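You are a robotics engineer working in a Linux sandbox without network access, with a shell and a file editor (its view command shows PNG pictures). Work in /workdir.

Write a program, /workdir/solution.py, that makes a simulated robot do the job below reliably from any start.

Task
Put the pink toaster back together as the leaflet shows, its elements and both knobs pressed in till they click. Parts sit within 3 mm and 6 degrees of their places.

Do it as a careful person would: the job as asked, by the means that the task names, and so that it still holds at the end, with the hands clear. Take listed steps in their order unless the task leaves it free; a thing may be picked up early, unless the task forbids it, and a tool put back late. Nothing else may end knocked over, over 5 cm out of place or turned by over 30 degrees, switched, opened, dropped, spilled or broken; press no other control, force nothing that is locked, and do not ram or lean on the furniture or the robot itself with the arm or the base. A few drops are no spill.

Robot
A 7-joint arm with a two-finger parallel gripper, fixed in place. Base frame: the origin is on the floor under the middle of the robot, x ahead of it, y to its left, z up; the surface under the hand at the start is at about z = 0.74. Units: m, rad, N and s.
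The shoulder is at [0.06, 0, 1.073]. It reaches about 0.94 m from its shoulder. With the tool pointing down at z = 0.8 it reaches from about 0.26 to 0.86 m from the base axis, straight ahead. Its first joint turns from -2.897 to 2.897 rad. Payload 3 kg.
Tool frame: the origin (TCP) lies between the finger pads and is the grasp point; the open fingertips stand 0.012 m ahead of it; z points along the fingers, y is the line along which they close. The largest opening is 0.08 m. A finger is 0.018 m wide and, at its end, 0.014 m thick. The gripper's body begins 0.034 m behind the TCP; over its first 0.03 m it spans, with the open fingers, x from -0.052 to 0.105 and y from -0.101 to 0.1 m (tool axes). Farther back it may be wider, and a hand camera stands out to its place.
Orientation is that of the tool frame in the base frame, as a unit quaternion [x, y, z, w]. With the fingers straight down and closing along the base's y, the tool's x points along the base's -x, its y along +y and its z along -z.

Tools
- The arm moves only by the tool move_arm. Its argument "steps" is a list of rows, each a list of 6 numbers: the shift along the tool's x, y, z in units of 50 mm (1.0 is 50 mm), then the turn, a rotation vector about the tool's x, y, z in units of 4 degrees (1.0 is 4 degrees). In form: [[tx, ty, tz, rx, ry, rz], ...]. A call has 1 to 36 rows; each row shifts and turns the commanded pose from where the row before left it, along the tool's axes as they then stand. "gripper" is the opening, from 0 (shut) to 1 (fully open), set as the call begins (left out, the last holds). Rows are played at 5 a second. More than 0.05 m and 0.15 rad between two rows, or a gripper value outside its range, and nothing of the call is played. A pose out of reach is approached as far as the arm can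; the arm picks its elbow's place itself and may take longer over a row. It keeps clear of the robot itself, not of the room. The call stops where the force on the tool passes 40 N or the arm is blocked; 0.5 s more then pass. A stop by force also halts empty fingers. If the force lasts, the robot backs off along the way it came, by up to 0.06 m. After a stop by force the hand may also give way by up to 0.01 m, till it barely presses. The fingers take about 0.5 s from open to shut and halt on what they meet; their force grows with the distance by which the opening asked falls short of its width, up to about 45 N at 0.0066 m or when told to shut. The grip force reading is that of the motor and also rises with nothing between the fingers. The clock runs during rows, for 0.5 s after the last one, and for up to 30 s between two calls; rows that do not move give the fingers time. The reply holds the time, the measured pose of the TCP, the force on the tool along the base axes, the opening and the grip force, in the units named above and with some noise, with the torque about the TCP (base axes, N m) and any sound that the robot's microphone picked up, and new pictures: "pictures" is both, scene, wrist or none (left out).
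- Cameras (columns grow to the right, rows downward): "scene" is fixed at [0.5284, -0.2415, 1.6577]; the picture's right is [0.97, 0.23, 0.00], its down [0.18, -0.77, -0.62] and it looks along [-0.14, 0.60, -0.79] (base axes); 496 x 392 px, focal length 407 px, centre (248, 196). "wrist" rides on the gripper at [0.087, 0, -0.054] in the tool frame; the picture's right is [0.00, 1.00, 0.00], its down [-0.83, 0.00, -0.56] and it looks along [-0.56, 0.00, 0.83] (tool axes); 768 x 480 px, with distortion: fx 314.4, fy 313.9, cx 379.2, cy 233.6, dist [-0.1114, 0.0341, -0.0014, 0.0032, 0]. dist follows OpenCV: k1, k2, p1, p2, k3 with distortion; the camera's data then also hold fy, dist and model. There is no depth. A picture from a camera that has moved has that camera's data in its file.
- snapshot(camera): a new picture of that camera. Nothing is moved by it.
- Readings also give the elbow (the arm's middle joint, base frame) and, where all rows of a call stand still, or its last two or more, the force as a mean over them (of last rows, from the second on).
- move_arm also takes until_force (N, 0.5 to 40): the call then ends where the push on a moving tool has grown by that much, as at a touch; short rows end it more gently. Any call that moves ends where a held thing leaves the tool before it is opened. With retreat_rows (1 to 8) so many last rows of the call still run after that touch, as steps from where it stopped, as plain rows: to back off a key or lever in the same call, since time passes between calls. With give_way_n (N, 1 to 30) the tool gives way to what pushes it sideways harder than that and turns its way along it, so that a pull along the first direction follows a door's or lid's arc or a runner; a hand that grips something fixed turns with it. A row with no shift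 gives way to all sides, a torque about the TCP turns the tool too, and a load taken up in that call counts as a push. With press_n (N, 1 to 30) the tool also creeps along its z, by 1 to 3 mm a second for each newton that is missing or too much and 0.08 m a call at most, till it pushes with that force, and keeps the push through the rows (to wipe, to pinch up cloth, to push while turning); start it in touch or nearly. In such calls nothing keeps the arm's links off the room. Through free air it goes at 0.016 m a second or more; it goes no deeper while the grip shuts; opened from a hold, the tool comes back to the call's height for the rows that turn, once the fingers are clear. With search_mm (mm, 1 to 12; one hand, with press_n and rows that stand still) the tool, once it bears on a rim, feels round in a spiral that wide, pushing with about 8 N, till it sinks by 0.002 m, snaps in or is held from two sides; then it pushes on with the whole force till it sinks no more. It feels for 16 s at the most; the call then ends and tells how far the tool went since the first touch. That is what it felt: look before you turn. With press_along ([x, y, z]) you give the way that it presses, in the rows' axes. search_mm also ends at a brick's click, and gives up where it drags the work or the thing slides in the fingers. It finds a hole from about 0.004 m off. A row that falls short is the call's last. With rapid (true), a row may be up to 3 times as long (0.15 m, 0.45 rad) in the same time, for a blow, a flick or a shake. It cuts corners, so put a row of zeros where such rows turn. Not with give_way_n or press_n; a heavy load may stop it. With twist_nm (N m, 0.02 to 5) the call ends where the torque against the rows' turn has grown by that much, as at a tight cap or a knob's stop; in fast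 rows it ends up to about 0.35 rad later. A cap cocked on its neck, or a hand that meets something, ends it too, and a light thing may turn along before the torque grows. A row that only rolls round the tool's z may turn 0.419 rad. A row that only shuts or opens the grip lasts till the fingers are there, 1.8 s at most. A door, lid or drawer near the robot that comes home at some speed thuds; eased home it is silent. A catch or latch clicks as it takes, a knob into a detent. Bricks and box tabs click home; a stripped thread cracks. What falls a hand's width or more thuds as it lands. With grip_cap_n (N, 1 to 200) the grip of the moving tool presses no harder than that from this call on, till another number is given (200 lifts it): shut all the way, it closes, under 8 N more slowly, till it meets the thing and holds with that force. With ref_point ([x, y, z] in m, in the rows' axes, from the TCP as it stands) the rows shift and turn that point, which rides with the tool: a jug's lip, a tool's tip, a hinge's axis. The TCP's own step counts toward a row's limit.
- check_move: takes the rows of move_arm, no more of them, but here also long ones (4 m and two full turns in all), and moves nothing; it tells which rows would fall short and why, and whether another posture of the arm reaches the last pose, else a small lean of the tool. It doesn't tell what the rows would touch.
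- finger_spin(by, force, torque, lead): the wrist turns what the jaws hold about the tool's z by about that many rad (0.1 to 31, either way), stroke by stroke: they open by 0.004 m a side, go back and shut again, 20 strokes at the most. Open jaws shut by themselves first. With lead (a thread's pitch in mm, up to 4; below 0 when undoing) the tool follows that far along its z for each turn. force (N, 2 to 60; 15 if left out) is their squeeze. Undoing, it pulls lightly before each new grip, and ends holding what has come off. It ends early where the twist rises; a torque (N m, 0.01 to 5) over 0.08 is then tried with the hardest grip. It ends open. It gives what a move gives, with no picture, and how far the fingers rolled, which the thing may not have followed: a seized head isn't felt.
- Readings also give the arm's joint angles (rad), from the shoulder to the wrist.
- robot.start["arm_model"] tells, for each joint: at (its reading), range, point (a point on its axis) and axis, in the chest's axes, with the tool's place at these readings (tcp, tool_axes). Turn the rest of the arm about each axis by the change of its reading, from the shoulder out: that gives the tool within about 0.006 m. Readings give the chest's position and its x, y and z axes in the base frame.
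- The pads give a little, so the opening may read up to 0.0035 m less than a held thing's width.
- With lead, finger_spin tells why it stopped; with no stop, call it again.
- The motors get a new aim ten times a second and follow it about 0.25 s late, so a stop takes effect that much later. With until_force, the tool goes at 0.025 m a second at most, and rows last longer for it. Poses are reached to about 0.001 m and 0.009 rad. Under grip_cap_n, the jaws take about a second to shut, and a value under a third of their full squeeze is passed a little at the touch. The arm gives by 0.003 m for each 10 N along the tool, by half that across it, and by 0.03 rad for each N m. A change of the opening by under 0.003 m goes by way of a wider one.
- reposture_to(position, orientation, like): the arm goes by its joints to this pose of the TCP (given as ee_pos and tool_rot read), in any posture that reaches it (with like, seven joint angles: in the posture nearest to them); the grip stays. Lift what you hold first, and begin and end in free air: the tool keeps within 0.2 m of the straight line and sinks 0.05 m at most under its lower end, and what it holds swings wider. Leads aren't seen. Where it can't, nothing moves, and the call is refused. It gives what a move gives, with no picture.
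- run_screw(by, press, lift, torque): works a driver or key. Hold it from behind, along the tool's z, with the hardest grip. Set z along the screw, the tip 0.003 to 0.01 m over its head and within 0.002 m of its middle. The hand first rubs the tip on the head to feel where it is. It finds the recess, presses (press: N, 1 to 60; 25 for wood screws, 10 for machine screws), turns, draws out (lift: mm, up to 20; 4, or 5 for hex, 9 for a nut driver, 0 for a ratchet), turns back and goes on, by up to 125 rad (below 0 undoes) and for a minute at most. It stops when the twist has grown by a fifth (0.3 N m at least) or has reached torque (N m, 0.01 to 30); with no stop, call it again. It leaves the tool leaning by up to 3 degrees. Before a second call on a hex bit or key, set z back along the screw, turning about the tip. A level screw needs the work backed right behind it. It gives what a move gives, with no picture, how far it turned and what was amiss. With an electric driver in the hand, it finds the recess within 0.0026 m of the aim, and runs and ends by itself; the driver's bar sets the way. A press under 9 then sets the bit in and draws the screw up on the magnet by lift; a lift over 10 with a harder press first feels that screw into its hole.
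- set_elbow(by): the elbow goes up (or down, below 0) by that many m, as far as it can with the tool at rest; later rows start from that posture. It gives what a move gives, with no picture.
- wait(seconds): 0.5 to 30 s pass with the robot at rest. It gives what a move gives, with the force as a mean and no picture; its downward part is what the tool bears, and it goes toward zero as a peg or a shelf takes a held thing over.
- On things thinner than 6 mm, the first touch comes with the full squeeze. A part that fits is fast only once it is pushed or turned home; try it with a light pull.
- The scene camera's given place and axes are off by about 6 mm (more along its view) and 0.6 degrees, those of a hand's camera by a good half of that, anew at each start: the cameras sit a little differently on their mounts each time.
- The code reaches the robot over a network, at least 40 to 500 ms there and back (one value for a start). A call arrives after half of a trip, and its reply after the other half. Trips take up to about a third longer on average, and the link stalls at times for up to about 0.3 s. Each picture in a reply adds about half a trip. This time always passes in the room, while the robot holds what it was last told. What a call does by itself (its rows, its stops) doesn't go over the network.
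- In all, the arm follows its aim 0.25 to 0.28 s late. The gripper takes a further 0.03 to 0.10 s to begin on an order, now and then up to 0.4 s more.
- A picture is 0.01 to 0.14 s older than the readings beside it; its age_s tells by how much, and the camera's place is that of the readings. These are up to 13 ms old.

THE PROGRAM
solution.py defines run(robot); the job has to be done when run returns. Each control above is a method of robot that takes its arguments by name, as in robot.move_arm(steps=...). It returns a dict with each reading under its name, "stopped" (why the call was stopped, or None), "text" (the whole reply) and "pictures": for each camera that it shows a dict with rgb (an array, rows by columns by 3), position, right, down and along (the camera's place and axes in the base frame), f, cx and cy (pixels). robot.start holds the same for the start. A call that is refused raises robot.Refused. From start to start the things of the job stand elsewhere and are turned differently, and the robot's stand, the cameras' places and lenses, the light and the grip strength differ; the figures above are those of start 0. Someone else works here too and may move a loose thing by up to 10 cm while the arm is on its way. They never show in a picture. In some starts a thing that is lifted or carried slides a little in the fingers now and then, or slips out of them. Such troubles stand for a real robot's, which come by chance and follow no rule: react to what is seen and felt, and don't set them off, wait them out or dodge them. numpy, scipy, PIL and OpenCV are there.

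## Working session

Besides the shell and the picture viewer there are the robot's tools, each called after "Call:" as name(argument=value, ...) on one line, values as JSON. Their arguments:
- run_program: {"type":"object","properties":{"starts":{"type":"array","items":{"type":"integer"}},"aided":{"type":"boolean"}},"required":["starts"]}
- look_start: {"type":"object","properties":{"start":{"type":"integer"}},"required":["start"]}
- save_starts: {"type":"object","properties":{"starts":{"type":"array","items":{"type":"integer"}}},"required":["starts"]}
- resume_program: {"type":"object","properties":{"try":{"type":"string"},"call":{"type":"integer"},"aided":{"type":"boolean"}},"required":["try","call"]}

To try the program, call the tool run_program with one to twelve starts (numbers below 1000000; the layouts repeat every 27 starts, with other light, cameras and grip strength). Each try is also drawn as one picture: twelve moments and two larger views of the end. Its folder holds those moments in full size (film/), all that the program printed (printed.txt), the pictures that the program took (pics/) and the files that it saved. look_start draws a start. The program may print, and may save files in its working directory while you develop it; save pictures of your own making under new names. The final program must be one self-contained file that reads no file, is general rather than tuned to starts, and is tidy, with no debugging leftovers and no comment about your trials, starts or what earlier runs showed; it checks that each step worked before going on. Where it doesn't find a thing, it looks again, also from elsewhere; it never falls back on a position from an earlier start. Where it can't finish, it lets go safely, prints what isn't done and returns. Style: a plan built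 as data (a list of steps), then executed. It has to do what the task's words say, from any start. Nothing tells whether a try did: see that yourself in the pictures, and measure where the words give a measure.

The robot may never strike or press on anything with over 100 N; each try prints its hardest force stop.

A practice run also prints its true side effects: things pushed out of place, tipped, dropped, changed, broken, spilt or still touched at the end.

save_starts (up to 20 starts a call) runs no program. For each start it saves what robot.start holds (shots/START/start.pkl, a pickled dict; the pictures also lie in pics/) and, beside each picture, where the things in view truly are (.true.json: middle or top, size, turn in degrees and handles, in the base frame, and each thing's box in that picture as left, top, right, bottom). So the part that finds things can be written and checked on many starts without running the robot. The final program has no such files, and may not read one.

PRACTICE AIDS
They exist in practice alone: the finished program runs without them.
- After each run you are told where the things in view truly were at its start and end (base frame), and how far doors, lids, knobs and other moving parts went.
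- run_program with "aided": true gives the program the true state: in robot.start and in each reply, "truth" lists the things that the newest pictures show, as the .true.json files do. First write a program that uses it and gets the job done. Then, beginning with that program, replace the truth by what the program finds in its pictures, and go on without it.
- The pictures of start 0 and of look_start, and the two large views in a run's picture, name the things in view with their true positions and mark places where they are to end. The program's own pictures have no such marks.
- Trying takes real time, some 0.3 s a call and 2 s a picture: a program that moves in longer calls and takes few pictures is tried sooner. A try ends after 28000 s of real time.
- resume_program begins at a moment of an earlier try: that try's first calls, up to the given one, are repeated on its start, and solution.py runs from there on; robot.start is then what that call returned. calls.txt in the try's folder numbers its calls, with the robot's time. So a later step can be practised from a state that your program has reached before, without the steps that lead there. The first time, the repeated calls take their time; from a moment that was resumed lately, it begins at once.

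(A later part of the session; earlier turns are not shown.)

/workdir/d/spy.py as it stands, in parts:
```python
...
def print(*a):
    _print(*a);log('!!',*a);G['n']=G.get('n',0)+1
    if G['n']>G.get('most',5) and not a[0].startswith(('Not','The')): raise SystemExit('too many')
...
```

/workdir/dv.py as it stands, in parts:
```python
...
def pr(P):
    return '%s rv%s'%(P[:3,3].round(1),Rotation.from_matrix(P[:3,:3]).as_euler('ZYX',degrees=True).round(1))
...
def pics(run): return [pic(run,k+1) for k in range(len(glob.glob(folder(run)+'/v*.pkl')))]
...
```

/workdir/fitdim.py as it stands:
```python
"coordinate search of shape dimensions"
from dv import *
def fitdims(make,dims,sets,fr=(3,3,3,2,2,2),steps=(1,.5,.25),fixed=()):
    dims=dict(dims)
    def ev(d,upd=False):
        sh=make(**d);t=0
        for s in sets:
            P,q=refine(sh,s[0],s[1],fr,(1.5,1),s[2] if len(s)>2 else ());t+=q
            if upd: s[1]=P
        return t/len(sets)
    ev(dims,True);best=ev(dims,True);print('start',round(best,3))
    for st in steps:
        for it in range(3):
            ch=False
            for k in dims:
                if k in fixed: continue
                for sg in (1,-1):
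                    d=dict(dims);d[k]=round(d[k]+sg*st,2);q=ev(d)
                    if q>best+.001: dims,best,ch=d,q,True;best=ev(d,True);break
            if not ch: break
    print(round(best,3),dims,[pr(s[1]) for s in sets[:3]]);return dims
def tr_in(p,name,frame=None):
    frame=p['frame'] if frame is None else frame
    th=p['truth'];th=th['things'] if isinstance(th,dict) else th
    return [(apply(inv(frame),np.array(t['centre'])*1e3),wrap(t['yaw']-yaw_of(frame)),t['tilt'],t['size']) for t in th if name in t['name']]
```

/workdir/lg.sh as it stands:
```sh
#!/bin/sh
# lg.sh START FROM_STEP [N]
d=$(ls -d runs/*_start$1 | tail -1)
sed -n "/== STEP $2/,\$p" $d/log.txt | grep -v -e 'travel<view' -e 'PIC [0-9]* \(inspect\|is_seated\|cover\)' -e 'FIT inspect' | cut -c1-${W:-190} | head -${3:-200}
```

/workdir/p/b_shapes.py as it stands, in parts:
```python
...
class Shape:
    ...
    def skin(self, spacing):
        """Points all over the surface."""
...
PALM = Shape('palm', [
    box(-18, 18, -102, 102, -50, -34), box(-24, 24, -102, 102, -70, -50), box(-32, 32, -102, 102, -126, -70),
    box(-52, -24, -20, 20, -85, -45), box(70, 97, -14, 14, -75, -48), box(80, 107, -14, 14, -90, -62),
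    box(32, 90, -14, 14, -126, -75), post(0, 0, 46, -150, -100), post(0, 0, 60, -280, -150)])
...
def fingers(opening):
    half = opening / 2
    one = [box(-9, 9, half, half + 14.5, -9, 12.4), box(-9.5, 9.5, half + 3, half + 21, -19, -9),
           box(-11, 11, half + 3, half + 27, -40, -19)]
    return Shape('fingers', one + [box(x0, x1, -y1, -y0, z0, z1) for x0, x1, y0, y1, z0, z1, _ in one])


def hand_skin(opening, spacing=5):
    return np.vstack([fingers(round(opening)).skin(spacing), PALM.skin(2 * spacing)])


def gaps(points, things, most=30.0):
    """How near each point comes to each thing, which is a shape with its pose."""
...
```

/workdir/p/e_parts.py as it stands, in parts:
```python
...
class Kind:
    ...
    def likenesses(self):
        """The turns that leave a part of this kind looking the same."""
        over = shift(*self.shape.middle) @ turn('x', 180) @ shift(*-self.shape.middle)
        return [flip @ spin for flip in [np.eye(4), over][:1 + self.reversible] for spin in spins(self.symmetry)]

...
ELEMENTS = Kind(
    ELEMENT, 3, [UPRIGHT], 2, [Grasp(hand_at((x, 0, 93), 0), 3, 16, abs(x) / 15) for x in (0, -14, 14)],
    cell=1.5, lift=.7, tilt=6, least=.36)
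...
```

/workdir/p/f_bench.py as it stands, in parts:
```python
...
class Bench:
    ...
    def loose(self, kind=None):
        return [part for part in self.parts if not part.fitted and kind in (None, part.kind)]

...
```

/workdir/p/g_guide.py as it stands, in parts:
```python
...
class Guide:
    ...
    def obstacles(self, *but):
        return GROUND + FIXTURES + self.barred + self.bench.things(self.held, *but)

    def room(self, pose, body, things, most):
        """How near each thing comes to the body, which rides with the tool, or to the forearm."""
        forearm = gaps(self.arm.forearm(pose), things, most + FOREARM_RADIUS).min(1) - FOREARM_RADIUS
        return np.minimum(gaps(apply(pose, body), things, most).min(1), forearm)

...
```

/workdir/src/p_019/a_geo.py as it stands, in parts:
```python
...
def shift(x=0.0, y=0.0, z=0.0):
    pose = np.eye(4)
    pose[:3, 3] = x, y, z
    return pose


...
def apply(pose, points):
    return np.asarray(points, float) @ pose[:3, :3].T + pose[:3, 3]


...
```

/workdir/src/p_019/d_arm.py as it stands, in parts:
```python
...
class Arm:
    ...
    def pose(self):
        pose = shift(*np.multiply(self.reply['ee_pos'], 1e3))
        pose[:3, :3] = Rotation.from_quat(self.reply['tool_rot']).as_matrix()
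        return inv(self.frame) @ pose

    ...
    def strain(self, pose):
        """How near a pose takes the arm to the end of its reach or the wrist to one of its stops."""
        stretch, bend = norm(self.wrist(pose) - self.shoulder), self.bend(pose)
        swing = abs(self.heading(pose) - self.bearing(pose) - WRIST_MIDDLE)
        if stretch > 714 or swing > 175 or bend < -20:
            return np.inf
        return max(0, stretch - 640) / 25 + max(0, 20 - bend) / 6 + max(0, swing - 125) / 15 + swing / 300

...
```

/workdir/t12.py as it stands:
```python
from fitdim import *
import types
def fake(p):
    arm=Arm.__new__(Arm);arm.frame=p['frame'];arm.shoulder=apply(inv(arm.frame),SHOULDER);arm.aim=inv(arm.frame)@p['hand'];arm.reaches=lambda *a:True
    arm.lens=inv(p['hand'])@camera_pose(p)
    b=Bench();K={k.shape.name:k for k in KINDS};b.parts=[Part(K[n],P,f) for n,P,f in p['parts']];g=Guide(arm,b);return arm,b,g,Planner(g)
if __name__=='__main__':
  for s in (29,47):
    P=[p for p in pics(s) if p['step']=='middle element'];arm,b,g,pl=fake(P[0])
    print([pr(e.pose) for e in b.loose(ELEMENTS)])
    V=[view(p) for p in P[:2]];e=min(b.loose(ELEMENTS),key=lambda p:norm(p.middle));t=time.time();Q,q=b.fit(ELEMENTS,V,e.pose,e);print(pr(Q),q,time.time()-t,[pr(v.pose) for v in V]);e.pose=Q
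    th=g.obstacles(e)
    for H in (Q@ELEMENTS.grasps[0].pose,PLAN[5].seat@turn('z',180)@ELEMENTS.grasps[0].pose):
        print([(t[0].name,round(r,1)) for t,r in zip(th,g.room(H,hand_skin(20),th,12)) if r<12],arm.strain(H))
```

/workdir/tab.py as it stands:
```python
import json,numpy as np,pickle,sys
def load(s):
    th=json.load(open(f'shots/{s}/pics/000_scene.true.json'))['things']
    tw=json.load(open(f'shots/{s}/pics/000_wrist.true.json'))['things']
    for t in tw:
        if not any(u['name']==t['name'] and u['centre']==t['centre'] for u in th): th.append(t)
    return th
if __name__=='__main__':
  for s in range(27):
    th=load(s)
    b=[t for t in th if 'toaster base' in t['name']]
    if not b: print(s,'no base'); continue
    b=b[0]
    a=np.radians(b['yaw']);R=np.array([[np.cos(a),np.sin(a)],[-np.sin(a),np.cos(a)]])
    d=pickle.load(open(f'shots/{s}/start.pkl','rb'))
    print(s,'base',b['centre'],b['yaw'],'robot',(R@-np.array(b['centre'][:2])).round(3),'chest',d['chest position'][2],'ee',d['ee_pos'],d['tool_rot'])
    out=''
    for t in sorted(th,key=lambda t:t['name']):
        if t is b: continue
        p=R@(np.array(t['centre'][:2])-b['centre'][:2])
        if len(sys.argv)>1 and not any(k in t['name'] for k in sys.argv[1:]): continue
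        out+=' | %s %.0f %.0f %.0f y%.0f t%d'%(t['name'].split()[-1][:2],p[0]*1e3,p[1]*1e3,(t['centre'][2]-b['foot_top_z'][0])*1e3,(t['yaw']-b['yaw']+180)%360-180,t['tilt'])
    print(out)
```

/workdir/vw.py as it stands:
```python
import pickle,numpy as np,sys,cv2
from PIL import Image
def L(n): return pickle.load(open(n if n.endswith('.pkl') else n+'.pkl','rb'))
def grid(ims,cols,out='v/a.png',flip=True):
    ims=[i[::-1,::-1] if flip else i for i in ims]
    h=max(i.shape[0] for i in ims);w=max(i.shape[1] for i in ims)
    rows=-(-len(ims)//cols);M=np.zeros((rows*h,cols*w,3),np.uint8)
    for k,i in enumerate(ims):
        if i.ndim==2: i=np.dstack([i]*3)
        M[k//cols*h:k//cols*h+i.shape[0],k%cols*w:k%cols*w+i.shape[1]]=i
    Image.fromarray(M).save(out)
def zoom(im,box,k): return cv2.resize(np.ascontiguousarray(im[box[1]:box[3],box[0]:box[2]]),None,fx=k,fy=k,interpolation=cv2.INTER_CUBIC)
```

Call:
run_program(starts=[406,408,410,418,420,424,428,431], aided=true)

```text
start 406: the program ran to its end; ended at 1019 s after 565 calls; force stops 0; side effects: none; picture: runs/021_start406/film.png
truly, at the start (base frame, m): copper spring middle [0.134, 0.513, 0.767], turned 160.0 degrees; bread carriage middle [0.429, 0.243, 0.773], turned -45.0 degrees; wire guard middle [0.548, 0.322, 0.79], turned 45.0 degrees; wire guard middle [0.669, 0.194, 0.753], turned -68.0 degrees; pink toaster shell middle [0.098, 0.798, 0.817], turned -45.0 degrees; crumb tray middle [-0.016, 0.716, 0.762], turned 45.0 degrees; heating element middle [0.44, 0.43, 0.801], turned 45.0 degrees; heating element middle [0.47, 0.399, 0.801], turned 45.0 degrees; heating element middle [0.501, 0.369, 0.801], turned 45.0 degrees; red lever knob middle [0.168, 0.459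, 0.762], turned 179.0 degrees; cream dial middle [0.294, 0.731, 0.749], turned 36.0 degrees; toaster parts board middle [0.274, 0.521, 0.754], turned -45.0 degrees; toaster base middle [0.309, 0.567, 0.81], turned -45.0 degrees; toaster leaflet middle [0.672, 0.481, 0.873], turned -45.0 degrees
truly, at the end (base frame, m): copper spring middle [0.37, 0.486, 0.805], turned -126.0 degrees; copper spring middle [0.4, 0.516, 0.805], turned 130.0 degrees; bread carriage middle [0.359, 0.529, 0.832], turned -45.0 degrees; wire guard middle [0.339, 0.578, 0.82], turned 135.0 degrees; wire guard middle [0.31, 0.547, 0.82], turned -45.0 degrees; pink toaster shell middle [0.246, 0.419, 0.817], turned -45.0 degrees; crumb tray middle [-0.016, 0.716, 0.762], turned 45.0 degrees; heating element middle [0.438, 0.432, 0.801], turned 45.0 degrees; heating element middle [0.322, 0.565, 0.832], turned 135.0 degrees; heating element middle [0.351, 0.595, 0.832], turned 135.0 degrees; red lever knob middle [0.097, 0.555, 0.762], turned -167.0 degrees; cream dial middle [0.161, 0.761, 0.761], turned 111.0 degrees; toaster leaflet middle [0.672, 0.481, 0.873], turned -45.0 degrees; toaster base middle [0.309, 0.567, 0.81], turned -45.0 degrees; toaster parts board middle [0.274, 0.521, 0.754], turned -45.0 degrees
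truly, parts that move: top dresser drawer slides from 0 (shut) to 475 (open) mm: 0 at the start, 0 to 0 on the way, 0 at the end; second dresser drawer slides from 0 (shut) to 475 (open) mm: 0 at the start, 0 to 0 on the way, 0 at the end
middle element: there is no way to take the element
front element: there is no way to take the element
front element: there is no way to take the element
front element: there is no way to take the element
front element: there is no way to take the element
Not done: front element, shell, crumb tray, lever knob, dial

start 408: the program ran to its end; ended at 722 s after 344 calls; force stops 0; side effects: none; picture: runs/021_start408/film.png
truly, at the start (base frame, m): copper spring middle [0.781, 0.442, 0.755], turned 118.0 degrees; copper spring middle [0.507, 0.397, 0.767], turned 63.0 degrees; bread carriage middle [0.525, -0.032, 0.773], turned -90.0 degrees; wire guard middle [0.665, -0.06, 0.79], turned 0.0 degrees; wire guard middle [0.665, -0.13, 0.79], turned 0.0 degrees; pink toaster shell middle [0.683, 0.595, 0.817], turned -90.0 degrees; crumb tray middle [0.545, 0.617, 0.762], turned 0.0 degrees; heating element middle [0.665, 0.093, 0.801], turned 0.0 degrees; heating element middle [0.665, 0.05, 0.801], turned 0.0 degrees; heating element middle [0.665, 0.007, 0.801], turned 0.0 degrees; red lever knob middle [0.474, 0.463, 0.762], turned -12.0 degrees; cream dial middle [0.501, 0.271, 0.761], turned -119.0 degrees; toaster leaflet middle [0.865, -0.035, 0.873], turned -90.0 degrees
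truly, at the end (base frame, m): copper spring middle [0.656, 0.183, 0.805], turned 66.0 degrees; copper spring middle [0.698, 0.182, 0.805], turned 22.0 degrees; bread carriage middle [0.677, 0.22, 0.832], turned -90.0 degrees; wire guard middle [0.698, 0.268, 0.82], turned 90.0 degrees; wire guard middle [0.657, 0.268, 0.82], turned 90.0 degrees; pink toaster shell middle [0.722, 0.644, 0.817], turned -150.0 degrees; crumb tray middle [0.545, 0.617, 0.762], turned 0.0 degrees; heating element middle [0.665, 0.096, 0.801], turned 0.0 degrees; heating element middle [0.677, 0.272, 0.832], turned 90.0 degrees; heating element middle [0.719, 0.272, 0.832], turned 90.0 degrees; red lever knob middle [0.474, 0.463, 0.762], turned -12.0 degrees; cream dial middle [0.501, 0.271, 0.761], turned -119.0 degrees; toaster leaflet middle [0.865, -0.035, 0.873], turned -90.0 degrees; toaster base middle [0.67, 0.282, 0.81], turned -90.0 degrees; toaster parts board middle [0.612, 0.275, 0.754], turned -90.0 degrees
truly, parts that move: top dresser drawer slides from 0 (shut) to 475 (open) mm: 0 at the start, 0 to 0 on the way, 0 at the end
middle element: there is no way to take the element
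front element: there is no way to take the element
front element: there is no way to take the element
front element: there is no way to take the element
front element: there is no way to take the element
Not done: front element, shell, crumb tray, lever knob, dial

start 410: the program ran to its end; ended at 824 s after 454 calls; force stops 0; side effects: none; picture: runs/021_start410/film.png
truly, at the start (base frame, m): copper spring middle [0.482, 0.269, 0.767], turned -135.0 degrees; copper spring middle [0.768, 0.426, 0.755], turned -4.0 degrees; bread carriage middle [0.525, -0.032, 0.773], turned -90.0 degrees; wire guard middle [0.665, -0.06, 0.79], turned 0.0 degrees; wire guard middle [0.665, -0.13, 0.79], turned 0.0 degrees; pink toaster shell middle [0.683, 0.595, 0.817], turned -90.0 degrees; crumb tray middle [0.545, 0.617, 0.762], turned 0.0 degrees; heating element middle [0.665, 0.093, 0.801], turned 0.0 degrees; heating element middle [0.665, 0.05, 0.801], turned 0.0 degrees; heating element middle [0.665, 0.007, 0.801], turned 0.0 degrees; red lever knob middle [0.487, 0.347, 0.762], turned 12.0 degrees; cream dial middle [0.517, 0.457, 0.761], turned 162.0 degrees; toaster parts board middle [0.612, 0.275, 0.754], turned -90.0 degrees
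truly, at the end (base frame, m): copper spring middle [0.698, 0.182, 0.805], turned 155.0 degrees; copper spring middle [0.656, 0.182, 0.805], turned 142.0 degrees; bread carriage middle [0.677, 0.22, 0.832], turned -90.0 degrees; wire guard middle [0.698, 0.268, 0.82], turned 90.0 degrees; wire guard middle [0.656, 0.268, 0.82], turned 90.0 degrees; pink toaster shell middle [0.523, 0.203, 0.817], turned -90.0 degrees; crumb tray middle [0.545, 0.617, 0.762], turned 0.0 degrees; heating element middle [0.665, 0.096, 0.801], turned 0.0 degrees; heating element middle [0.677, 0.272, 0.832], turned 90.0 degrees; heating element middle [0.719, 0.272, 0.832], turned 90.0 degrees; red lever knob middle [0.487, 0.347, 0.762], turned 12.0 degrees; cream dial middle [0.517, 0.457, 0.761], turned 162.0 degrees; toaster leaflet middle [0.865, -0.035, 0.873], turned -90.0 degrees; toaster parts board middle [0.612, 0.275, 0.754], turned -90.0 degrees; toaster base middle [0.67, 0.282, 0.81], turned -90.0 degrees
back spring: the spring slipped out of the fingers
back spring: the spring slipped out of the fingers
front spring: the shell slipped out of the fingers
middle element: there is no way to take the element
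front element: there is no way to take the element
front element: there is no way to take the element
EXC

start 418: the program ran to its end; ended at 957 s after 574 calls; force stops 0; side effects: none; picture: runs/021_start418/film.png
truly, at the start (base frame, m): copper spring middle [0.424, 0.155, 0.767], turned -33.0 degrees; copper spring middle [0.47, 0.398, 0.767], turned -113.0 degrees; bread carriage middle [0.475, -0.082, 0.773], turned -90.0 degrees; wire guard middle [0.635, -0.277, 0.753], turned 169.0 degrees; wire guard middle [0.615, -0.18, 0.79], turned 0.0 degrees; pink toaster shell middle [0.633, 0.545, 0.817], turned -90.0 degrees; crumb tray middle [0.495, 0.567, 0.762], turned 0.0 degrees; heating element middle [0.615, 0.043, 0.801], turned 0.0 degrees; heating element middle [0.615, 0.0, 0.801], turned 0.0 degrees; heating element middle [0.615, -0.043, 0.801], turned 0.0 degrees; red lever knob middle [0.429, 0.315, 0.762], turned 13.0 degrees; cream dial middle [0.426, 0.252, 0.761], turned 79.0 degrees; toaster parts board middle [0.562, 0.225, 0.754], turned -90.0 degrees; toaster base middle [0.62, 0.233, 0.81], turned -90.0 degrees
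truly, at the end (base frame, m): bread carriage middle [0.627, 0.17, 0.832], turned -90.0 degrees; wire guard middle [0.606, 0.218, 0.82], turned 90.0 degrees; wire guard middle [0.648, 0.217, 0.82], turned 90.0 degrees; pink toaster shell middle [0.627, 0.209, 0.847], turned -90.0 degrees; crumb tray middle [0.606, 0.211, 0.77], turned -90.0 degrees; heating element middle [0.627, 0.222, 0.832], turned 90.0 degrees; heating element middle [0.669, 0.222, 0.832], turned 90.0 degrees; red lever knob middle [0.627, 0.079, 0.847], turned -48.0 degrees; cream dial middle [0.605, 0.344, 0.791], turned 93.0 degrees; toaster base middle [0.62, 0.232, 0.81], turned -90.0 degrees; toaster parts board middle [0.562, 0.225, 0.754], turned -90.0 degrees
truly, parts that move: top dresser drawer slides from 0 (shut) to 475 (open) mm: 0 at the start, 0 to 0 on the way, 0 at the end; pink mailer front wall turns from 90 (shut) to 0 (open) degrees: 0.1 at the start, 0.1 to 0.1 on the way, 0.1 at the end; pink mailer left front ear turns from 90 (shut) to 0 (open) degrees: -0 at the start, -0 to -0 on the way, -0 at the end
The toaster is together.

start 420: the program ran to its end; ended at 979 s after 549 calls; force stops 0; side effects: none; picture: runs/021_start420/film.png
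truly, at the start (base frame, m): copper spring middle [0.354, 0.348, 0.767], turned 116.0 degrees; copper spring middle [0.627, 0.322, 0.755], turned 92.0 degrees; bread carriage middle [0.375, -0.082, 0.773], turned -90.0 degrees; wire guard middle [0.515, -0.11, 0.79], turned 0.0 degrees; wire guard middle [0.516, -0.277, 0.784], turned 84.0 degrees; pink toaster shell middle [0.533, 0.545, 0.817], turned -90.0 degrees; crumb tray middle [0.395, 0.567, 0.762], turned 0.0 degrees; heating element middle [0.515, 0.043, 0.801], turned 0.0 degrees; heating element middle [0.515, 0.0, 0.801], turned 0.0 degrees; heating element middle [0.515, -0.043, 0.801], turned 0.0 degrees; red lever knob middle [0.507, 0.398, 0.762], turned -97.0 degrees; cream dial middle [0.337, 0.229, 0.761], turned -38.0 degrees
truly, at the end (base frame, m): bread carriage middle [0.53, 0.17, 0.832], turned -90.0 degrees; wire guard middle [0.509, 0.218, 0.82], turned -90.0 degrees; pink toaster shell middle [0.529, 0.211, 0.847], turned -90.0 degrees; crumb tray middle [0.509, 0.211, 0.77], turned -90.0 degrees; heating element middle [0.53, 0.222, 0.832], turned 90.0 degrees; heating element middle [0.572, 0.222, 0.832], turned 91.0 degrees; red lever knob middle [0.53, 0.079, 0.847], turned 69.0 degrees; cream dial middle [0.507, 0.344, 0.791], turned -69.0 degrees; toaster base middle [0.523, 0.232, 0.81], turned -90.0 degrees; toaster parts board middle [0.463, 0.225, 0.754], turned -90.0 degrees
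truly, parts that move: top dresser drawer slides from 0 (shut) to 475 (open) mm: 0 at the start, 0 to 0 on the way, 0 at the end; pink mailer front wall turns from 90 (shut) to 0 (open) degrees: -0.5 at the start, -0.5 to -0.5 on the way, -0.5 at the end; pink mailer left front ear turns from 90 (shut) to 0 (open) degrees: -0 at the start, -0 to -0 on the way, -0 at the end
crumb tray: the tray does not go in
The toaster is together.

start 424: the program ran to its end; ended at 888 s after 467 calls; force stops 0; side effects: none; picture: runs/021_start424/film.png
truly, at the start (base frame, m): copper spring middle [0.121, 0.496, 0.767], turned -43.0 degrees; bread carriage middle [0.465, 0.207, 0.773], turned -45.0 degrees; wire guard middle [0.583, 0.286, 0.79], turned 45.0 degrees; wire guard middle [0.704, 0.167, 0.778], turned 132.0 degrees; pink toaster shell middle [0.133, 0.762, 0.817], turned -45.0 degrees; crumb tray middle [0.02, 0.68, 0.762], turned 45.0 degrees; heating element middle [0.475, 0.394, 0.801], turned 45.0 degrees; heating element middle [0.506, 0.364, 0.801], turned 45.0 degrees; heating element middle [0.536, 0.334, 0.801], turned 45.0 degrees; red lever knob middle [0.212, 0.815, 0.75], turned -116.0 degrees; cream dial middle [0.191, 0.444, 0.761], turned 32.0 degrees; toaster parts board middle [0.309, 0.486, 0.754], turned -45.0 degrees; toaster base middle [0.345, 0.532, 0.81], turned -45.0 degrees; toaster leaflet middle [0.705, 0.454, 0.873], turned -44.0 degrees
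truly, at the end (base frame, m): bread carriage middle [0.394, 0.493, 0.832], turned -45.0 degrees; wire guard middle [0.375, 0.542, 0.82], turned 135.0 degrees; pink toaster shell middle [0.365, 0.522, 0.847], turned -45.0 degrees; crumb tray middle [0.351, 0.506, 0.77], turned -45.0 degrees; heating element middle [0.357, 0.529, 0.832], turned 135.0 degrees; heating element middle [0.387, 0.559, 0.832], turned 135.0 degrees; red lever knob middle [0.459, 0.428, 0.847], turned -42.0 degrees; cream dial middle [0.255, 0.6, 0.791], turned 33.0 degrees; toaster base middle [0.345, 0.532, 0.81], turned -45.0 degrees; toaster parts board middle [0.309, 0.486, 0.754], turned -45.0 degrees
truly, parts that move: top dresser drawer slides from 0 (shut) to 475 (open) mm: 0 at the start, 0 to 0 on the way, 0 at the end; pink mailer front wall turns from 90 (shut) to 0 (open) degrees: -0.1 at the start, -0.1 to -0.1 on the way, -0.1 at the end; pink mailer left front ear turns from 90 (shut) to 0 (open) degrees: 0.4 at the start, 0.4 to 0.4 on the way, 0.4 at the end; pink mailer right front ear turns from 90 (shut) to 0 (open) degrees: 0.2 at the start, 0.2 to 0.2 on the way, 0.2 at the end
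The toaster is together.

start 428: the program ran to its end; ended at 778 s after 407 calls; force stops 0; side effects: none; picture: runs/021_start428/film.png
truly, at the start (base frame, m): copper spring middle [0.35, 0.247, 0.767], turned 136.0 degrees; copper spring middle [0.523, 0.464, 0.767], turned -49.0 degrees; bread carriage middle [0.375, -0.032, 0.773], turned -90.0 degrees; wire guard middle [0.515, -0.06, 0.79], turned 0.0 degrees; wire guard middle [0.515, -0.13, 0.79], turned 0.0 degrees; pink toaster shell middle [0.533, 0.595, 0.817], turned -90.0 degrees; crumb tray middle [0.395, 0.617, 0.762], turned 0.0 degrees; heating element middle [0.515, 0.093, 0.801], turned 0.0 degrees; heating element middle [0.515, 0.05, 0.801], turned 0.0 degrees; heating element middle [0.515, 0.007, 0.801], turned 0.0 degrees; red lever knob middle [0.34, 0.202, 0.762], turned -4.0 degrees; cream dial middle [0.409, 0.418, 0.761], turned 174.0 degrees
truly, at the end (base frame, m): copper spring middle [0.546, 0.181, 0.805], turned 107.0 degrees; copper spring middle [0.504, 0.182, 0.805], turned -111.0 degrees; bread carriage middle [0.525, 0.219, 0.832], turned -91.0 degrees; wire guard middle [0.546, 0.266, 0.82], turned 89.0 degrees; wire guard middle [0.505, 0.268, 0.82], turned 89.0 degrees; pink toaster shell middle [0.533, 0.643, 0.817], turned -90.0 degrees; crumb tray middle [0.395, 0.617, 0.762], turned 0.0 degrees; heating element middle [0.515, 0.096, 0.801], turned 0.0 degrees; heating element middle [0.525, 0.271, 0.832], turned 90.0 degrees; heating element middle [0.567, 0.271, 0.832], turned 90.0 degrees; red lever knob middle [0.34, 0.202, 0.762], turned -4.0 degrees; cream dial middle [0.409, 0.418, 0.761], turned 174.0 degrees; toaster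 leaflet middle [0.718, -0.041, 0.873], turned -89.0 degrees; toaster parts board middle [0.462, 0.275, 0.754], turned -90.0 degrees; toaster base middle [0.518, 0.282, 0.81], turned -91.0 degrees
front spring: the spring slipped out of the fingers
middle element: there is no way to take the element
front element: there is no way to take the element
front element: there is no way to take the element
front element: there is no way to take the element
front element: there is no way to take the element
EXC

start 431: the program ran to its end; ended at 852 s after 398 calls; force stops 0; side effects: none; picture: runs/021_start431/film.png
truly, at the start (base frame, m): copper spring middle [0.423, 0.411, 0.767], turned 52.0 degrees; copper spring middle [0.606, 0.413, 0.767], turned 142.0 degrees; bread carriage middle [0.475, -0.082, 0.773], turned -90.0 degrees; wire guard middle [0.615, -0.11, 0.79], turned 0.0 degrees; wire guard middle [0.531, -0.267, 0.753], turned -14.0 degrees; pink toaster shell middle [0.633, 0.545, 0.817], turned -90.0 degrees; crumb tray middle [0.495, 0.567, 0.762], turned 0.0 degrees; heating element middle [0.615, 0.043, 0.801], turned 0.0 degrees; heating element middle [0.615, 0.0, 0.801], turned 0.0 degrees; heating element middle [0.615, -0.043, 0.801], turned 0.0 degrees; red lever knob middle [0.426, 0.269, 0.762], turned 165.0 degrees; cream dial middle [0.527, 0.4, 0.761], turned -90.0 degrees; toaster leaflet middle [0.819, -0.08, 0.873], turned -90.0 degrees; toaster parts board middle [0.562, 0.225, 0.754], turned -90.0 degrees
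truly, at the end (base frame, m): copper spring middle [0.647, 0.132, 0.805], turned 20.0 degrees; copper spring middle [0.607, 0.132, 0.805], turned -141.0 degrees; bread carriage middle [0.627, 0.17, 0.832], turned -90.0 degrees; wire guard middle [0.648, 0.218, 0.82], turned 90.0 degrees; wire guard middle [0.606, 0.218, 0.82], turned 90.0 degrees; pink toaster shell middle [0.472, 0.133, 0.817], turned -90.0 degrees; crumb tray middle [0.495, 0.567, 0.762], turned 0.0 degrees; heating element middle [0.615, 0.046, 0.801], turned 0.0 degrees; heating element middle [0.627, 0.222, 0.832], turned 90.0 degrees; heating element middle [0.669, 0.222, 0.832], turned 90.0 degrees; red lever knob middle [0.426, 0.269, 0.762], turned 165.0 degrees; cream dial middle [0.527, 0.4, 0.761], turned -90.0 degrees; toaster leaflet middle [0.819, -0.08, 0.873], turned -90.0 degrees; toaster base middle [0.62, 0.233, 0.81], turned -90.0 degrees; toaster parts board middle [0.562, 0.225, 0.754], turned -90.0 degrees
truly, parts that move: top dresser drawer slides from 0 (shut) to 475 (open) mm: 0 at the start, 0 to 0 on the way, 0 at the end
middle element: there is no way to take the element
front element: there is no way to take the element
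front element: there is no way to take the element
front element: there is no way to take the element
front element: there is no way to take the element
Not done: front element, shell, crumb tray, lever knob, dial
```

```bash
cd /workdir; for s in 406 408 410 428 431 418 420 424; do echo $s; grep -h 'INSPECT.*element' runs/021_start$s/log.txt | head -3 | cut -c1-150; done; W=150 ./lg.sh 408 'middle element' 14
```

```text
406
INSPECT True element [188 -12 49] y90 t8 true+[0.1 0.6 0.6] y90 t8
INSPECT True element [231 -13 49] y90 t8 true+[0.3 0.1 0.2] y90 t8
INSPECT True element [274 -13 50] y90 t7 true+[0.6 0.7 -0.1] y90 t8
408
INSPECT True element [188 -12 49] y90 t7 true+[0.3 0.1 0.5] y90 t7
INSPECT True element [231 -12 49] y90 t7 true+[0.3 0.3 0. ] y90 t7
INSPECT True element [274 -12 49] y90 t8 true+[-0.3 -0. 0.6] y90 t8
410
INSPECT True element [188 -12 49] y90 t8 true+[-0.1 -0.1 -0.3] y90 t8
INSPECT True element [231 -12 50] y90 t8 true+[-0.3 0.1 -1. ] y90 t8
INSPECT True element [274 -12 49] y90 t8 true+[-0.2 -0.2 -0.1] y90 t8
428
INSPECT True element [188 -12 49] y90 t7 true+[0.4 -0.1 0.5] y90 t8
INSPECT True element [231 -12 50] y90 t8 true+[0.1 0.3 -0.2] y90 t8
INSPECT True element [274 -12 50] y90 t7 true+[0.5 0.1 -0.2] y90 t8
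431
INSPECT True element [188 -12 49] y90 t8 true+[0.3 -0.3 0.7] y90 t8
INSPECT True element [231 -12 49] y90 t8 true+[0.1 -0. 0.2] y90 t8
INSPECT True element [274 -12 49] y90 t7 true+[0.7 -0.1 -0. ] y90 t8
418
INSPECT True element [187 -11 49] y90 t6 true+[0.3 -0.7 -0.4] y90 t8
INSPECT True element [231 -12 49] y90 t8 true+[-0.7 -0.1 0.5] y90 t8
INSPECT True element [274 -12 49] y90 t8 true+[-0.4 0.1 -0.1] y90 t8
420
INSPECT True element [189 -12 49] y90 t6 true+[0.7 0.2 -0.1] y90 t6
INSPECT True element [232 -12 49] y90 t6 true+[0.4 -0.2 0.4] y90 t6
INSPECT True element [274 -12 48] y90 t7 true+[0.8 -0.2 1.1] y90 t7
424
INSPECT True element [277 -12 50] y90 t3 true+[-0.7 0.6 -0.3] y90 t3
INSPECT True element [189 -12 49] y90 t5 true+[0.2 0.5 0.8] y90 t5
INSPECT True element [232 -12 49] y90 t6 true+[0. -0. 0.7] y90 t6
== STEP middle element cpu 136 wall 1050
PLAN element seat 1 g1 [188 -26 93] h90 l0 -> [26 0 123] h180 l0
INSPECT True element [188 -12 49] y90 t7 true+[0.3 0.1 0.5] y90 t7
PLAN element seat 1 None
PLAN element park 60 None
PLAN element seat 1 ['dial'] None
PLAN element park 60 ['dial'] None
PLAN element seat 1 ['dial'] None
PLAN element park 60 ['dial'] None
!! middle element: there is no way to take the element
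254 t539 recover<complete [224.3 -69.3 239. ] h120 l6 e[0.5 0.4 -0.6] F[1 0 0] w80.2
PLAN element seat 1 None
PLAN element seat 1 g0 [231 -12 93] h90 l-0 -> [12 0 123] h180 l0
INSPECT True element [231 -12 49] y90 t7 true+[0.3 0.3 0. ] y90 t7
```

```bash
cd /workdir && cat dv.py | head -40; cat > t31.py <<'E'
from t12 import *
for s in (408,406,431):
    P=[p for p in pics(s) if p['step']=='front element'];arm,b,g,pl=fake(P[-1]);e=b.loose(ELEMENTS)[0];th=g.obstacles(e);print(s,pr(e.pose))
    for gr in ELEMENTS.grasps:
      for al in ELEMENTS.likenesses():
        H=e.pose@al@gr.pose;r=g.room(H,hand_skin(gr.opening),th,12);r2=g.room(shift(z=25)@H,hand_skin(gr.opening),th,12)
        print(H[:3,3].round(),round(arm.strain(H),1),[(t[0].name,round(x,1),round(y,1),round(gaps(apply(t[1],t[0].skin(4)),[(PALM,H),(fingers(16),H)],12).min(),1)) for t,x,y in zip(th,r,r2) if x<12])
E
python t31.py | sed 's/np.float64//g'
```

```text
"dev helpers; loads the program's parts"
import glob,pickle,json,time,sys,os
for f in sorted(glob.glob('/workdir/p/*.py')): exec(compile(open(f).read(),f,'exec'))
from vw import L,grid,zoom
import tab
np.set_printoptions(suppress=True,linewidth=200,precision=2)
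def rgb(view): return (np.exp(view.image)-20).clip(0,255).astype(np.uint8)
def overlay(view,items,k=2,box=None,flip=True,size=None,window=1.):
    "items: (shape,pose); green = matched samples, red = not"
    im=rgb(view)*(.6+.4*view.usable[...,None]);im=im.astype(np.uint8)
    if box is None:
        if size:
            c=view.project(apply(items[0][1],items[0][0].middle));box=[int(c[0]-size[0]/2),int(c[1]-size[1]/2),int(c[0]+size[0]/2),int(c[1]+size[1]/2)]
        else: box=[0,0,im.shape[1],im.shape[0]]
    M=np.array([[k,0,-box[0]*k+(k-1)/2],[0,k,-box[1]*k+(k-1)/2]],float)
    im=cv2.warpAffine(im,M,(int((box[2]-box[0])*k),int((box[3]-box[1])*k)),flags=cv2.INTER_CUBIC)
    for sh,P in items:
        own,pl,st=match(view,sh,P,window)
        if not len(own): continue
        d=misfit(inv(view.pose)@P,own,pl)[0];uv=view.project(apply(P,own))@M[:,:2].T+M[:,2]
        for (u,v),e,s in zip(uv,d,st): cv2.circle(im,(int(u*16),int(v*16)),16,(0,255,0) if abs(e)<.8 and s>.3 else (0,160,255) if s>.3 and abs(e)<2 else (255,0,255),-1,cv2.LINE_AA,4)
    return np.ascontiguousarray(im[::-1,::-1]) if flip else im
def pr(P):
    return '%s rv%s'%(P[:3,3].round(1),Rotation.from_matrix(P[:3,:3]).as_euler('ZYX',degrees=True).round(1))
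def trueB(th):
    "B frame from truth (base frame, mm)"
    tr=[t for t in th if 'crumb' in t['name']][0];y=tr['yaw']-90
    return shift(tr['centre'][0]*1e3,tr['centre'][1]*1e3,752)@turn('z',y)@shift(334,132.2,0)
def oldview(n,B=None,mount=np.eye(4)):
    p=L(n);C=camera_pose(p);v=View(p,C@mount if B is None else inv(B)@C@mount)
    W=p['W'].copy();W[:3,3]*=1e3;T=p['T'].copy()
    if abs(T[:3,3]).max()<2: T[:3,3]*=1e3
    v.hand=W@T if B is None else inv(B)@W@T
    return v.without([(fingers(round(p.get('width',.08)*1e3)),v.hand)],7)
W2=shift(627.4,233,752)@turn('z',-90)
def folder(run): return sorted(glob.glob(f'/workdir/runs/*_start{run}' if isinstance(run,int) else f'/workdir/runs/{run}*'))[-1]
def pic(run,k):
    p=L(folder(run)+'/v%03d'%k);p['rgb']=cv2.imdecode(p['png'],1);return p
def pics(run): return [pic(run,k+1) for k in range(len(glob.glob(folder(run)+'/v*.pkl')))]
def view(p,frame=None,mount=None):
408 [194.4 -12.3   0.8] rv[90.   0.4 -7.6]
[182. -12.  93.] 0.2 [('base', (1.4), (12.0), (0.1)), ('element', (1.0), (9.1), (-6.2)), ('guard', (7.1), (12.0), (7.2)), ('guard', (7.1), (12.0), (7.1)), ('carriage', (-1.7), (10.0), (-1.7))]
[182. -12.  93.] 0.5 [('base', (1.4), (12.0), (0.1)), ('element', (1.0), (9.1), (-6.2)), ('guard', (7.1), (12.0), (7.2)), ('guard', (7.1), (12.0), (7.1)), ('carriage', (-1.7), (10.0), (-1.7))]
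[182. -26.  93.] 0.2 [('base', (3.1), (12.0), (0.1)), ('element', (-0.0), (10.9), (0.4)), ('guard', (7.1), (12.0), (7.1))]
[182.   2.  93.] 0.5 [('base', (1.2), (12.0), (-0.0)), ('element', (0.8), (9.1), (-6.2)), ('guard', (6.9), (12.0), (7.0)), ('guard', (7.2), (12.0), (7.1)), ('carriage', (-2.1), (9.9), (-2.5))]
[182.   2.  93.] 0.2 [('base', (1.2), (12.0), (-0.0)), ('element', (0.8), (9.1), (-6.2)), ('guard', (6.9), (12.0), (7.0)), ('guard', (7.2), (12.0), (7.1)), ('carriage', (-2.1), (9.9), (-2.5))]
[182. -26.  93.] 0.4 [('base', (3.1), (12.0), (0.1)), ('element', (-0.0), (10.9), (0.4)), ('guard', (7.1), (12.0), (7.1))]
406 [194.1 -12.4   0.5] rv[89.8 -0.1 -7.3]
[182. -12.  93.] 0.2 [('base', (1.7), (12.0), (0.3)), ('shell', (11.5), (12.0), (11.6)), ('element', (0.8), (9.7), (-5.8)), ('guard', (7.8), (12.0), (7.8)), ('guard', (7.5), (12.0), (7.5)), ('carriage', (-1.1), (10.1), (-1.1))]
[182. -12.  93.] 0.8 [('base', (1.7), (12.0), (0.3)), ('element', (0.8), (9.7), (-5.8)), ('guard', (7.8), (12.0), (7.8)), ('guard', (7.5), (12.0), (7.5)), ('carriage', (-1.1), (10.1), (-1.1))]
[182. -26.  93.] 0.2 [('base', (2.9), (12.0), (0.3)), ('shell', (8.7), (12.0), (8.8)), ('element', (0.8), (11.7), (1.1)), ('guard', (7.5), (12.0), (7.5))]
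[182.   2.  93.] 0.8 [('base', (2.0), (12.0), (0.5)), ('element', (0.3), (9.6), (-5.8)), ('guard', (7.6), (12.0), (7.6)), ('guard', (7.5), (12.0), (7.6)), ('carriage', (-1.9), (9.9), (-2.3))]
[182.   2.  93.] 0.2 [('base', (2.0), (12.0), (0.5)), ('element', (0.3), (9.6), (-5.8)), ('guard', (7.6), (12.0), (7.6)), ('guard', (7.5), (12.0), (7.6)), ('carriage', (-1.9), (9.9), (-2.3))]
[182. -26.  93.] 0.8 [('base', (2.9), (12.0), (0.3)), ('element', (0.8), (11.7), (1.1)), ('guard', (7.5), (12.0), (7.5))]
431 [194.6 -12.1  -0.3] rv[90.   0.3 -7.7]
[182. -12.  92.] 0.2 [('base', (0.9), (12.0), (-1.1)), ('shell', (6.8), (12.0), (6.9)), ('element', (1.0), (7.9), (-6.4)), ('guard', (5.9), (12.0), (6.0)), ('guard', (5.9), (12.0), (5.9)), ('carriage', (-1.5), (8.9), (-1.8))]
[182. -12.  92.] 0.7 [('base', (0.9), (12.0), (-1.1)), ('element', (1.0), (7.9), (-6.4)), ('guard', (5.9), (12.0), (6.0)), ('guard', (5.9), (12.0), (5.9)), ('carriage', (-1.5), (8.9), (-1.8))]
[182. -26.  92.] 0.2 [('base', (2.9), (12.0), (-1.1)), ('shell', (6.8), (12.0), (6.9)), ('element', (0.0), (10.0), (0.0)), ('guard', (5.9), (12.0), (5.9))]
[182.   2.  92.] 0.8 [('base', (0.9), (12.0), (-1.2)), ('element', (0.8), (7.9), (-6.4)), ('guard', (5.7), (12.0), (5.8)), ('guard', (5.9), (12.0), (5.9)), ('carriage', (-1.5), (8.8), (-2.6))]
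[182.   2.  92.] 0.2 [('base', (0.9), (12.0), (-1.2)), ('element', (0.8), (7.9), (-6.4)), ('guard', (5.7), (12.0), (5.8)), ('guard', (5.9), (12.0), (5.9)), ('carriage', (-1.5), (8.8), (-2.6))]
[182. -26.  92.] 0.7 [('base', (2.9), (12.0), (-1.1)), ('element', (0.0), (10.0), (0.0)), ('guard', (5.9), (12.0), (5.9))]
```

```bash
cd /workdir && W=175 ./lg.sh 410 'back spring' 400 | grep -v 'settle\|go<\|PIC\|FIT' | sed -n '1,75p' | sed 's/ q\[[^]]*\] b-*[0-9]*//; s/ e\[[^]]*\]//'
```

```text
== STEP back spring cpu 100 wall 427
PLAN spring seat 1 None
PLAN spring seat 1 g0 [15 -195 28] h165 l-0 -> [102 21 92] h135 l0
INSPECT True spring [15 -195 15] y-0 t0 true+[-0.2 -0.3 -0.3] y-45 t0
PLAN spring seat 1 g0 [15 -195 28] h165 l-0 -> [102 21 92] h135 l0
64 t150 travel<take [15.1 -195.5 72.2] h165 l-0 F[0 0 0] w32.4
SHOWS True 0.51 spring [15 -195 15] y-0 t0 true+[-0.2 -0.3 -0.3] y-45 t0 d [-0.2 -0.5 -0.3]
66 t152 take<insert [15.1 -195.5 72.2] h165 l-0 F[0 0 0] w32.4
71 t159 creep<take [14.9 -194.6 27.9] h165 l-0 F[0 1 -1] w32.4
72 t161 grip<take [15. -194.7 27.9] h165 l-0 F[0 0 0] w13.9
73 t162 take<insert [15. -195.1 47.9] h165 l-0 F[0 -1 0] w13.8
74 t165 travel<insert [76.1 -47.2 159.4] h144 l-0 F[2 0 -1] w0.3 stopped in row 9: the held thing left the tool
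!! back spring: the spring slipped out of the fingers
DROP back spring spring [76 -47 147] y144 t0 true+[-65.4 -77. -139.8] y-114 t90 from [15. -195. 0.]
76 t167 recover<complete [74.4 -48.3 210.3] h144 l0 F[0 0 0] w0.3
SURVEY shell [-311 6 65] | element [277 -12 50] | element [234 -12 50] | element [191 -12 50] | guard [344 -12 38] | guard [413 -12 38] | carriage [316 -152 21] | tray [-333 -
PLAN spring seat 1 None
PLAN spring seat 1 None
INSPECT True spring [11 -124 7] y-23 t90 true+[-0.3 -0.5 -0. ] y-114 t90
PLAN spring seat 1 None
PLAN spring park 5 None
PLAN spring park 60 g8 [11 -124 17] h156 l-0 -> [40 -165 17] h120 l0
103 t214 travel<take [10.1 -123.4 61.2] h156 l-0 F[0 0 0] w28.6
SHOWS True 0.42 spring [11 -124 7] y-23 t90 true+[-0.3 -0.5 -0. ] y-114 t90 d [-0.2 -0. -0.2]
105 t216 take<park [10.1 -123.4 61.2] h156 l-0 F[0 0 0] w28.6
110 t223 creep<take [11.1 -124.2 17.3] h156 l-0 F[0 0 0] w28.6
111 t225 grip<take [11. -124.1 17.6] h156 l-0 F[0 0 0] w13.3
112 t226 take<park [10.6 -123.6 37.1] h156 l-0 F[1 0 0] w13.3
113 t229 travel<lower [40.7 -165.2 41.5] h120 l-0 F[0 0 0] w13.3
115 t231 creep<lower [39.6 -165.1 23.3] h120 l-0 F[0 0 -1] w13.3
116 t234 creep<lower [40. -164.9 17.4] h120 l-0 F[0 -1 2] w13.3 stopped in row 7: TOUCH
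117 t235 creep<lower [40. -164.9 17.4] h120 l-0 F[0 -1 0] w13.3 stopped in row 3: TOUCH
119 t238 grip<let_go [40. -164.9 17.4] h120 l-0 F[0 0 0] w22.3
SHOWS True 0.41 spring [40 -165 7] y120 t90 true+[-0.3 -0.4 0.2] y-150 t90 d [-0.3 0.2 -0.2]
PLAN spring seat 1 None
PLAN spring seat 1 g6 [37 -160 17] h120 l-45 -> [91 21 84] h0 l45
INSPECT True spring [40 -165 7] y120 t90 true+[0. -0.4 0.3] y-150 t90
PLAN spring seat 1 g6 [37 -160 17] h120 l-45 -> [91 21 84] h0 l45
132 t256 travel<take [37.9 -159.9 62.6] h120 l-45 F[0 0 0] w32.0
SHOWS True 0.20 spring [40 -165 7] y120 t90 true+[0. -0.4 0.3] y-150 t90 d [-0. -0.2 -0. ]
134 t257 take<insert [37.9 -159.9 62.5] h120 l-45 F[0 0 0] w32.0
136 t261 creep<take [36.3 -160.4 17.7] h120 l-45 F[-1 1 1] w32.0
137 t263 grip<take [36.5 -160.4 17.8] h120 l-45 F[0 0 0] w13.6
138 t264 take<insert [36.8 -160.6 36.6] h120 l-45 F[0 0 -1] w13.6
139 t270 travel<insert [37.7 -149.1 79.9] h-0 l44 F[0 0 0] w0.0 stopped in row 25: the held thing left the tool
!! back spring: the spring slipped out of the fingers
DROP back spring spring [49 -149 75] y-0 t0 true+[25.8 -38.9 -67.7] y19 t90 from [47. -178. 7.]
141 t273 recover<complete [36.6 -149.1 130.2] h-0 l44 F[0 0 0] w0.0
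144 set_elbow t278 [1.4 0.3 -1.2 2.2 0.8 1.1 0.8] > [1.3 0.2 -1. 2.3 0.7 1. 0.8] dp [0. 0. 0.]
SURVEY shell [-311 6 65] | element [277 -12 50] | element [234 -12 50] | element [191 -12 50] | guard [344 -12 38] | guard [413 -12 38] | carriage [316 -152 21] | tray [-333 -
PLAN spring seat 1 None
PLAN spring seat 1 g7 [73 -180 18] h107 l-53 -> [91 21 87] h0 l37
153 set_elbow t293 [1.3 0.4 -0.7 2.3 -0.1 0.8 -0.9] > [1.2 0.4 -0.6 2.3 -0.2 0.8 -0.8] dp [0. 0.1 0.2]
INSPECT True spring [75 -188 7] y108 t90 true+[-0.2 -0.2 -0.5] y19 t90
PLAN spring seat 1 g7 [72 -180 18] h108 l-53 -> [91 21 87] h0 l37
160 t305 travel<take [72.9 -179.6 62.2] h107 l-53 F[0 0 0] w32.2
161 set_elbow t306 [0.8 0.9 -0.5 1.6 0.4 1.7 -0.1] > [0.7 0.8 -0.4 1.6 0.3 1.7 -0.1] dp [0. 0.2 0. ]
SHOWS True 0.26 spring [75 -188 7] y108 t90 true+[-0.2 -0.2 -0.5] y19 t90 d [-0.5 -0.1 -0. ]
163 t308 take<insert [72.7 -179.7 62.2] h107 l-53 F[0 0 0] w32.2
166 t313 creep<take [72.4 -180.1 17.7] h107 l-53 F[-1 0 1] w32.2
167 t315 grip<take [72.3 -180. 18. ] h107 l-53 F[0 0 0] w14.0
168 t316 take<insert [72.6 -180.7 38.6] h107 l-53 F[0 0 0] w14.0
169 t323 travel<insert [89.7 20. 155.5] h0 l37 F[0 1 0] w14.0
170 set_elbow t325 [1.2 1.1 -1.1 1.5 0.3 1.2 1.8] > [0.9 0.8 -0.6 1.5 -0.1 1.2 2. ] dp [0.7 0.1 0. ]
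173 t328 creep<advance [90. 20.2 144. ] h0 l37 F[-1 -1 -1] w14.0
176 t332 creep<advance [91.3 21. 134.6] h0 l37 F[0 0 0] w13.9
177 t336 creep<advance [91.2 20.9 85.8] h0 l37 F[0 0 0] w13.9
179 t338 grip<let_go [91.2 21. 86.2] h0 l37 F[0 0 0] w22.6
SHOWS True 0.38 spring [102 21 53] y0 t0 true+[-0. -0.1 -0.1] y-115 t180 d [0.2 1. -0.1]
== STEP front spring cpu 123 wall 798
INSPECT True spring [-142 91 3] y-0 t0 true+[-0.4 -0.1 -0.1] y86 t0
PLAN spring seat 1 None
PLAN spring park 5 None
PLAN spring park 60 None
PLAN spring seat 1 ['dial'] None
```

```bash
cd /workdir && F='s/ q\[[^]]*\] b-*[0-9]*//; s/ e\[[^]]*\]//'; grep -h -B2 -A1 '^DROP' runs/021_start410/log.txt runs/021_start428/log.txt | grep -v '^!!\|^--\|PIC' | sed "$F" | tail -6 | cut -c1-170; grep -A12 '^DROP' runs/021_start428/log.txt | grep -c . ; grep 'INSPECT\|^PLAN.* g' runs/021_start428/log.txt | sed -n '3,16p' | cut -c1-150; W=170 ./lg.sh 420 'crumb tray' 200 | grep -v 'settle\|go<\|FIT' | sed "$F" | grep -A28 'PLAN tray' | tail -36
```

```text
DROP back spring spring [49 -149 75] y-0 t0 true+[25.8 -38.9 -67.7] y19 t90 from [47. -178. 7.]
141 t273 recover<complete [36.6 -149.1 130.2] h-0 l44 F[0 0 0] w0.0
DROP front spring shell [-310 5 84] y-0 t1 true+[0.8 -0.4 -19.5] y0 t0 from [-310. 5. -0.]
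211 t408 recover<complete [-281.7 4.8 146.6] h180 l19 F[0 0 -1] w0.0 stopped in row 1: the held thing left the tool
DROP front spring spring [-37 -8 72] y157 t0 true+[138.1 29.3 -18.9] y-162 t0 from [-180. -4. 0.]
154 t328 recover<complete [-38.8 -7.2 135.8] h157 l0 F[0 1 0] w0.0
13
INSPECT True spring [37 -177 16] y-0 t0 true+[-0.2 0.2 -0.2] y-134 t0
PLAN spring seat 1 g4 [34 -177 29] h180 l-30 -> [99 22 92] h150 l-30
INSPECT True spring [-180 -4 15] y-0 t0 true+[0.4 0.2 0.1] y41 t0
PLAN spring seat 1 ['shell'] g0 [-180 -4 28] h180 l0 -> [102 -21 92] h135 l0
INSPECT True shell [-311 6 65] y0 t1 true+[0.4 -0. 0. ] y-0 t0
PLAN shell park 60 g6 [-302 6 127] h180 l19 -> [-350 5 127] h180 l20
INSPECT True spring [-180 -4 15] y-0 t0 true+[0.4 0.1 0. ] y41 t0
PLAN spring seat 1 g0 [-180 -4 28] h180 l0 -> [102 -21 92] h135 l0
INSPECT True spring [-178 -3 15] y0 t0 true+[0.7 0.5 -0. ] y23 t0
PLAN spring seat 1 g0 [-178 -3 28] h180 l0 -> [102 -21 92] h135 l0
INSPECT True carriage [316 -152 21] y-0 t1 true+[0.5 0.1 -0. ] y-0 t0
PLAN carriage seat 1 g0 [354 -170 28] h90 l1 -> [102 -18 92] h90 l0
PLAN guard seat 1 g2 [355 -12 73] h90 l0 -> [16 33 103] h180 l0
INSPECT True guard [344 -12 38] y90 t0 true+[0.5 -0.1 0.6] y90 t0
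419 t718 insert<work_toward [20. -220.8 35.7] h90 l-0 F[-1 0 -1] w35.5
420 t720 travel<insert [23.4 -221.8 27.9] h90 l-0 F[0 1 0] w35.5
421 PIC 77 _ch HELD tray [23 -162 20] y0 t0 true+[0.9 -0. 3.8] y0 t5
424 t724 creep<advance [23.8 -201.6 27.3] h90 l-0 F[1 -1 0] w35.5 stopped in row 6: TOUCH
425 t725 creep<advance [23.3 -201.6 26.9] h90 l-0 F[1 -1 0] w35.5 stopped in row 1: TOUCH
427 t728 creep<advance [23.5 -201.4 27.1] h90 l-0 F[0 -1 0] w35.5 stopped in row 3: TOUCH
--
PLAN tray seat 1 g0 [-272 -132 17] h180 l0 -> [23 -118 26] h90 l0
473 t845 travel<take [-272.4 -132.3 61.4] h180 l0 F[0 0 0] w49.7
474 PIC 87 verify
SHOWS True 0.51 tray [-332 -132 10] y90 t0 true+[-0.7 0.5 -0. ] y90 t0 d [0.3 -0.2 0.4]
475 t846 take<insert [-272.4 -132.2 61.5] h180 l0 F[0 0 0] w49.7
477 t850 creep<take [-272.3 -131.8 16.6] h180 l0 F[1 0 0] w49.7
478 t851 grip<take [-272.2 -132. 16.5] h180 l0 F[0 0 0] w35.8
479 t853 take<insert [-272. -132.5 36.7] h180 l0 F[0 1 -1] w35.8
480 t859 travel<insert [23.7 -222. 26.5] h90 l0 F[0 1 -1] w35.8
481 PIC 88 _ch HELD tray [24 -163 20] y-0 t0 true+[-0.2 0.1 0.7] y-0 t0
483 t862 creep<advance [23.1 -197.2 25.7] h90 l0 F[-1 -1 -2] w35.8
485 t866 creep<advance [22.9 -187.6 25.7] h90 l0 F[0 0 0] w35.8
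486 t870 creep<advance [23.3 -114.9 26. ] h90 l0 F[0 0 -1] w35.8
488 t872 grip<let_go [23.5 -115.1 26. ] h90 l0 F[0 0 0] w44.6
490 t877 push_home<<genexpr> [23. -147.7 23.8] h90 l21 F[0 0 0] w0.2
491 t881 creep<push_home [23.5 -98.3 23.3] h90 l21 F[0 -7 0] w0.2
492 t883 push_home<<genexpr> [23.3 -138.2 23.2] h90 l21 F[0 0 0] w0.2
SHOWS True 0.35 tray [23 -22 19] y0 t0 true+[0.1 2.1 -0.9] y-0 t0 d [-0. -0. -0.2]
== STEP lever knob cpu 141 wall 1962
496 set_elbow t890 [1.4 0.9 -0.8 1.5 0.5 1.4 -0.6] > [1. 0.8 -0.2 1.5 0. 1.3 -0.3] dp [-0.4 -0.2 -0.5]
500 set_elbow t897 [1.3 0.5 -0.5 2.1 0.2 0.6 1.2] > [1.1 0.5 -0.3 2.1 0.1 0.6 1.3] dp [0.3 -0.7 0.2]
INSPECT True knob [-164 -20 10] y-1 t0 true+[0.4 -0.1 -0.1] y-7 t0
PLAN knob seat 1 g0 [-169 -21 18] h14 l27 -> [161 0 103] h180 l27
504 t901 travel<take [-168.7 -22.5 63.7] h14 l27 F[1 0 0] w41.6
505 set_elbow t902 [1.5 0.8 -0.7 1.8 0.2 1. 2.1] > [1.5 0.8 -0.7 1.8 0.2 1. 2.1] dp [0.1 0. 0. ]
506 PIC 92 verify
SHOWS True 0.56 knob [-164 -20 10] y-1 t0 true+[0.4 -0.1 -0.1] y-7 t0 d [0. 0.1 0.2]
507 t903 take<insert [-168.7 -22.4 63.7] h14 l27 F[0 0 0] w41.6
509 t906 creep<take [-168.7 -20.8 18.2] h14 l27 F[-1 0 1] w41.6
```

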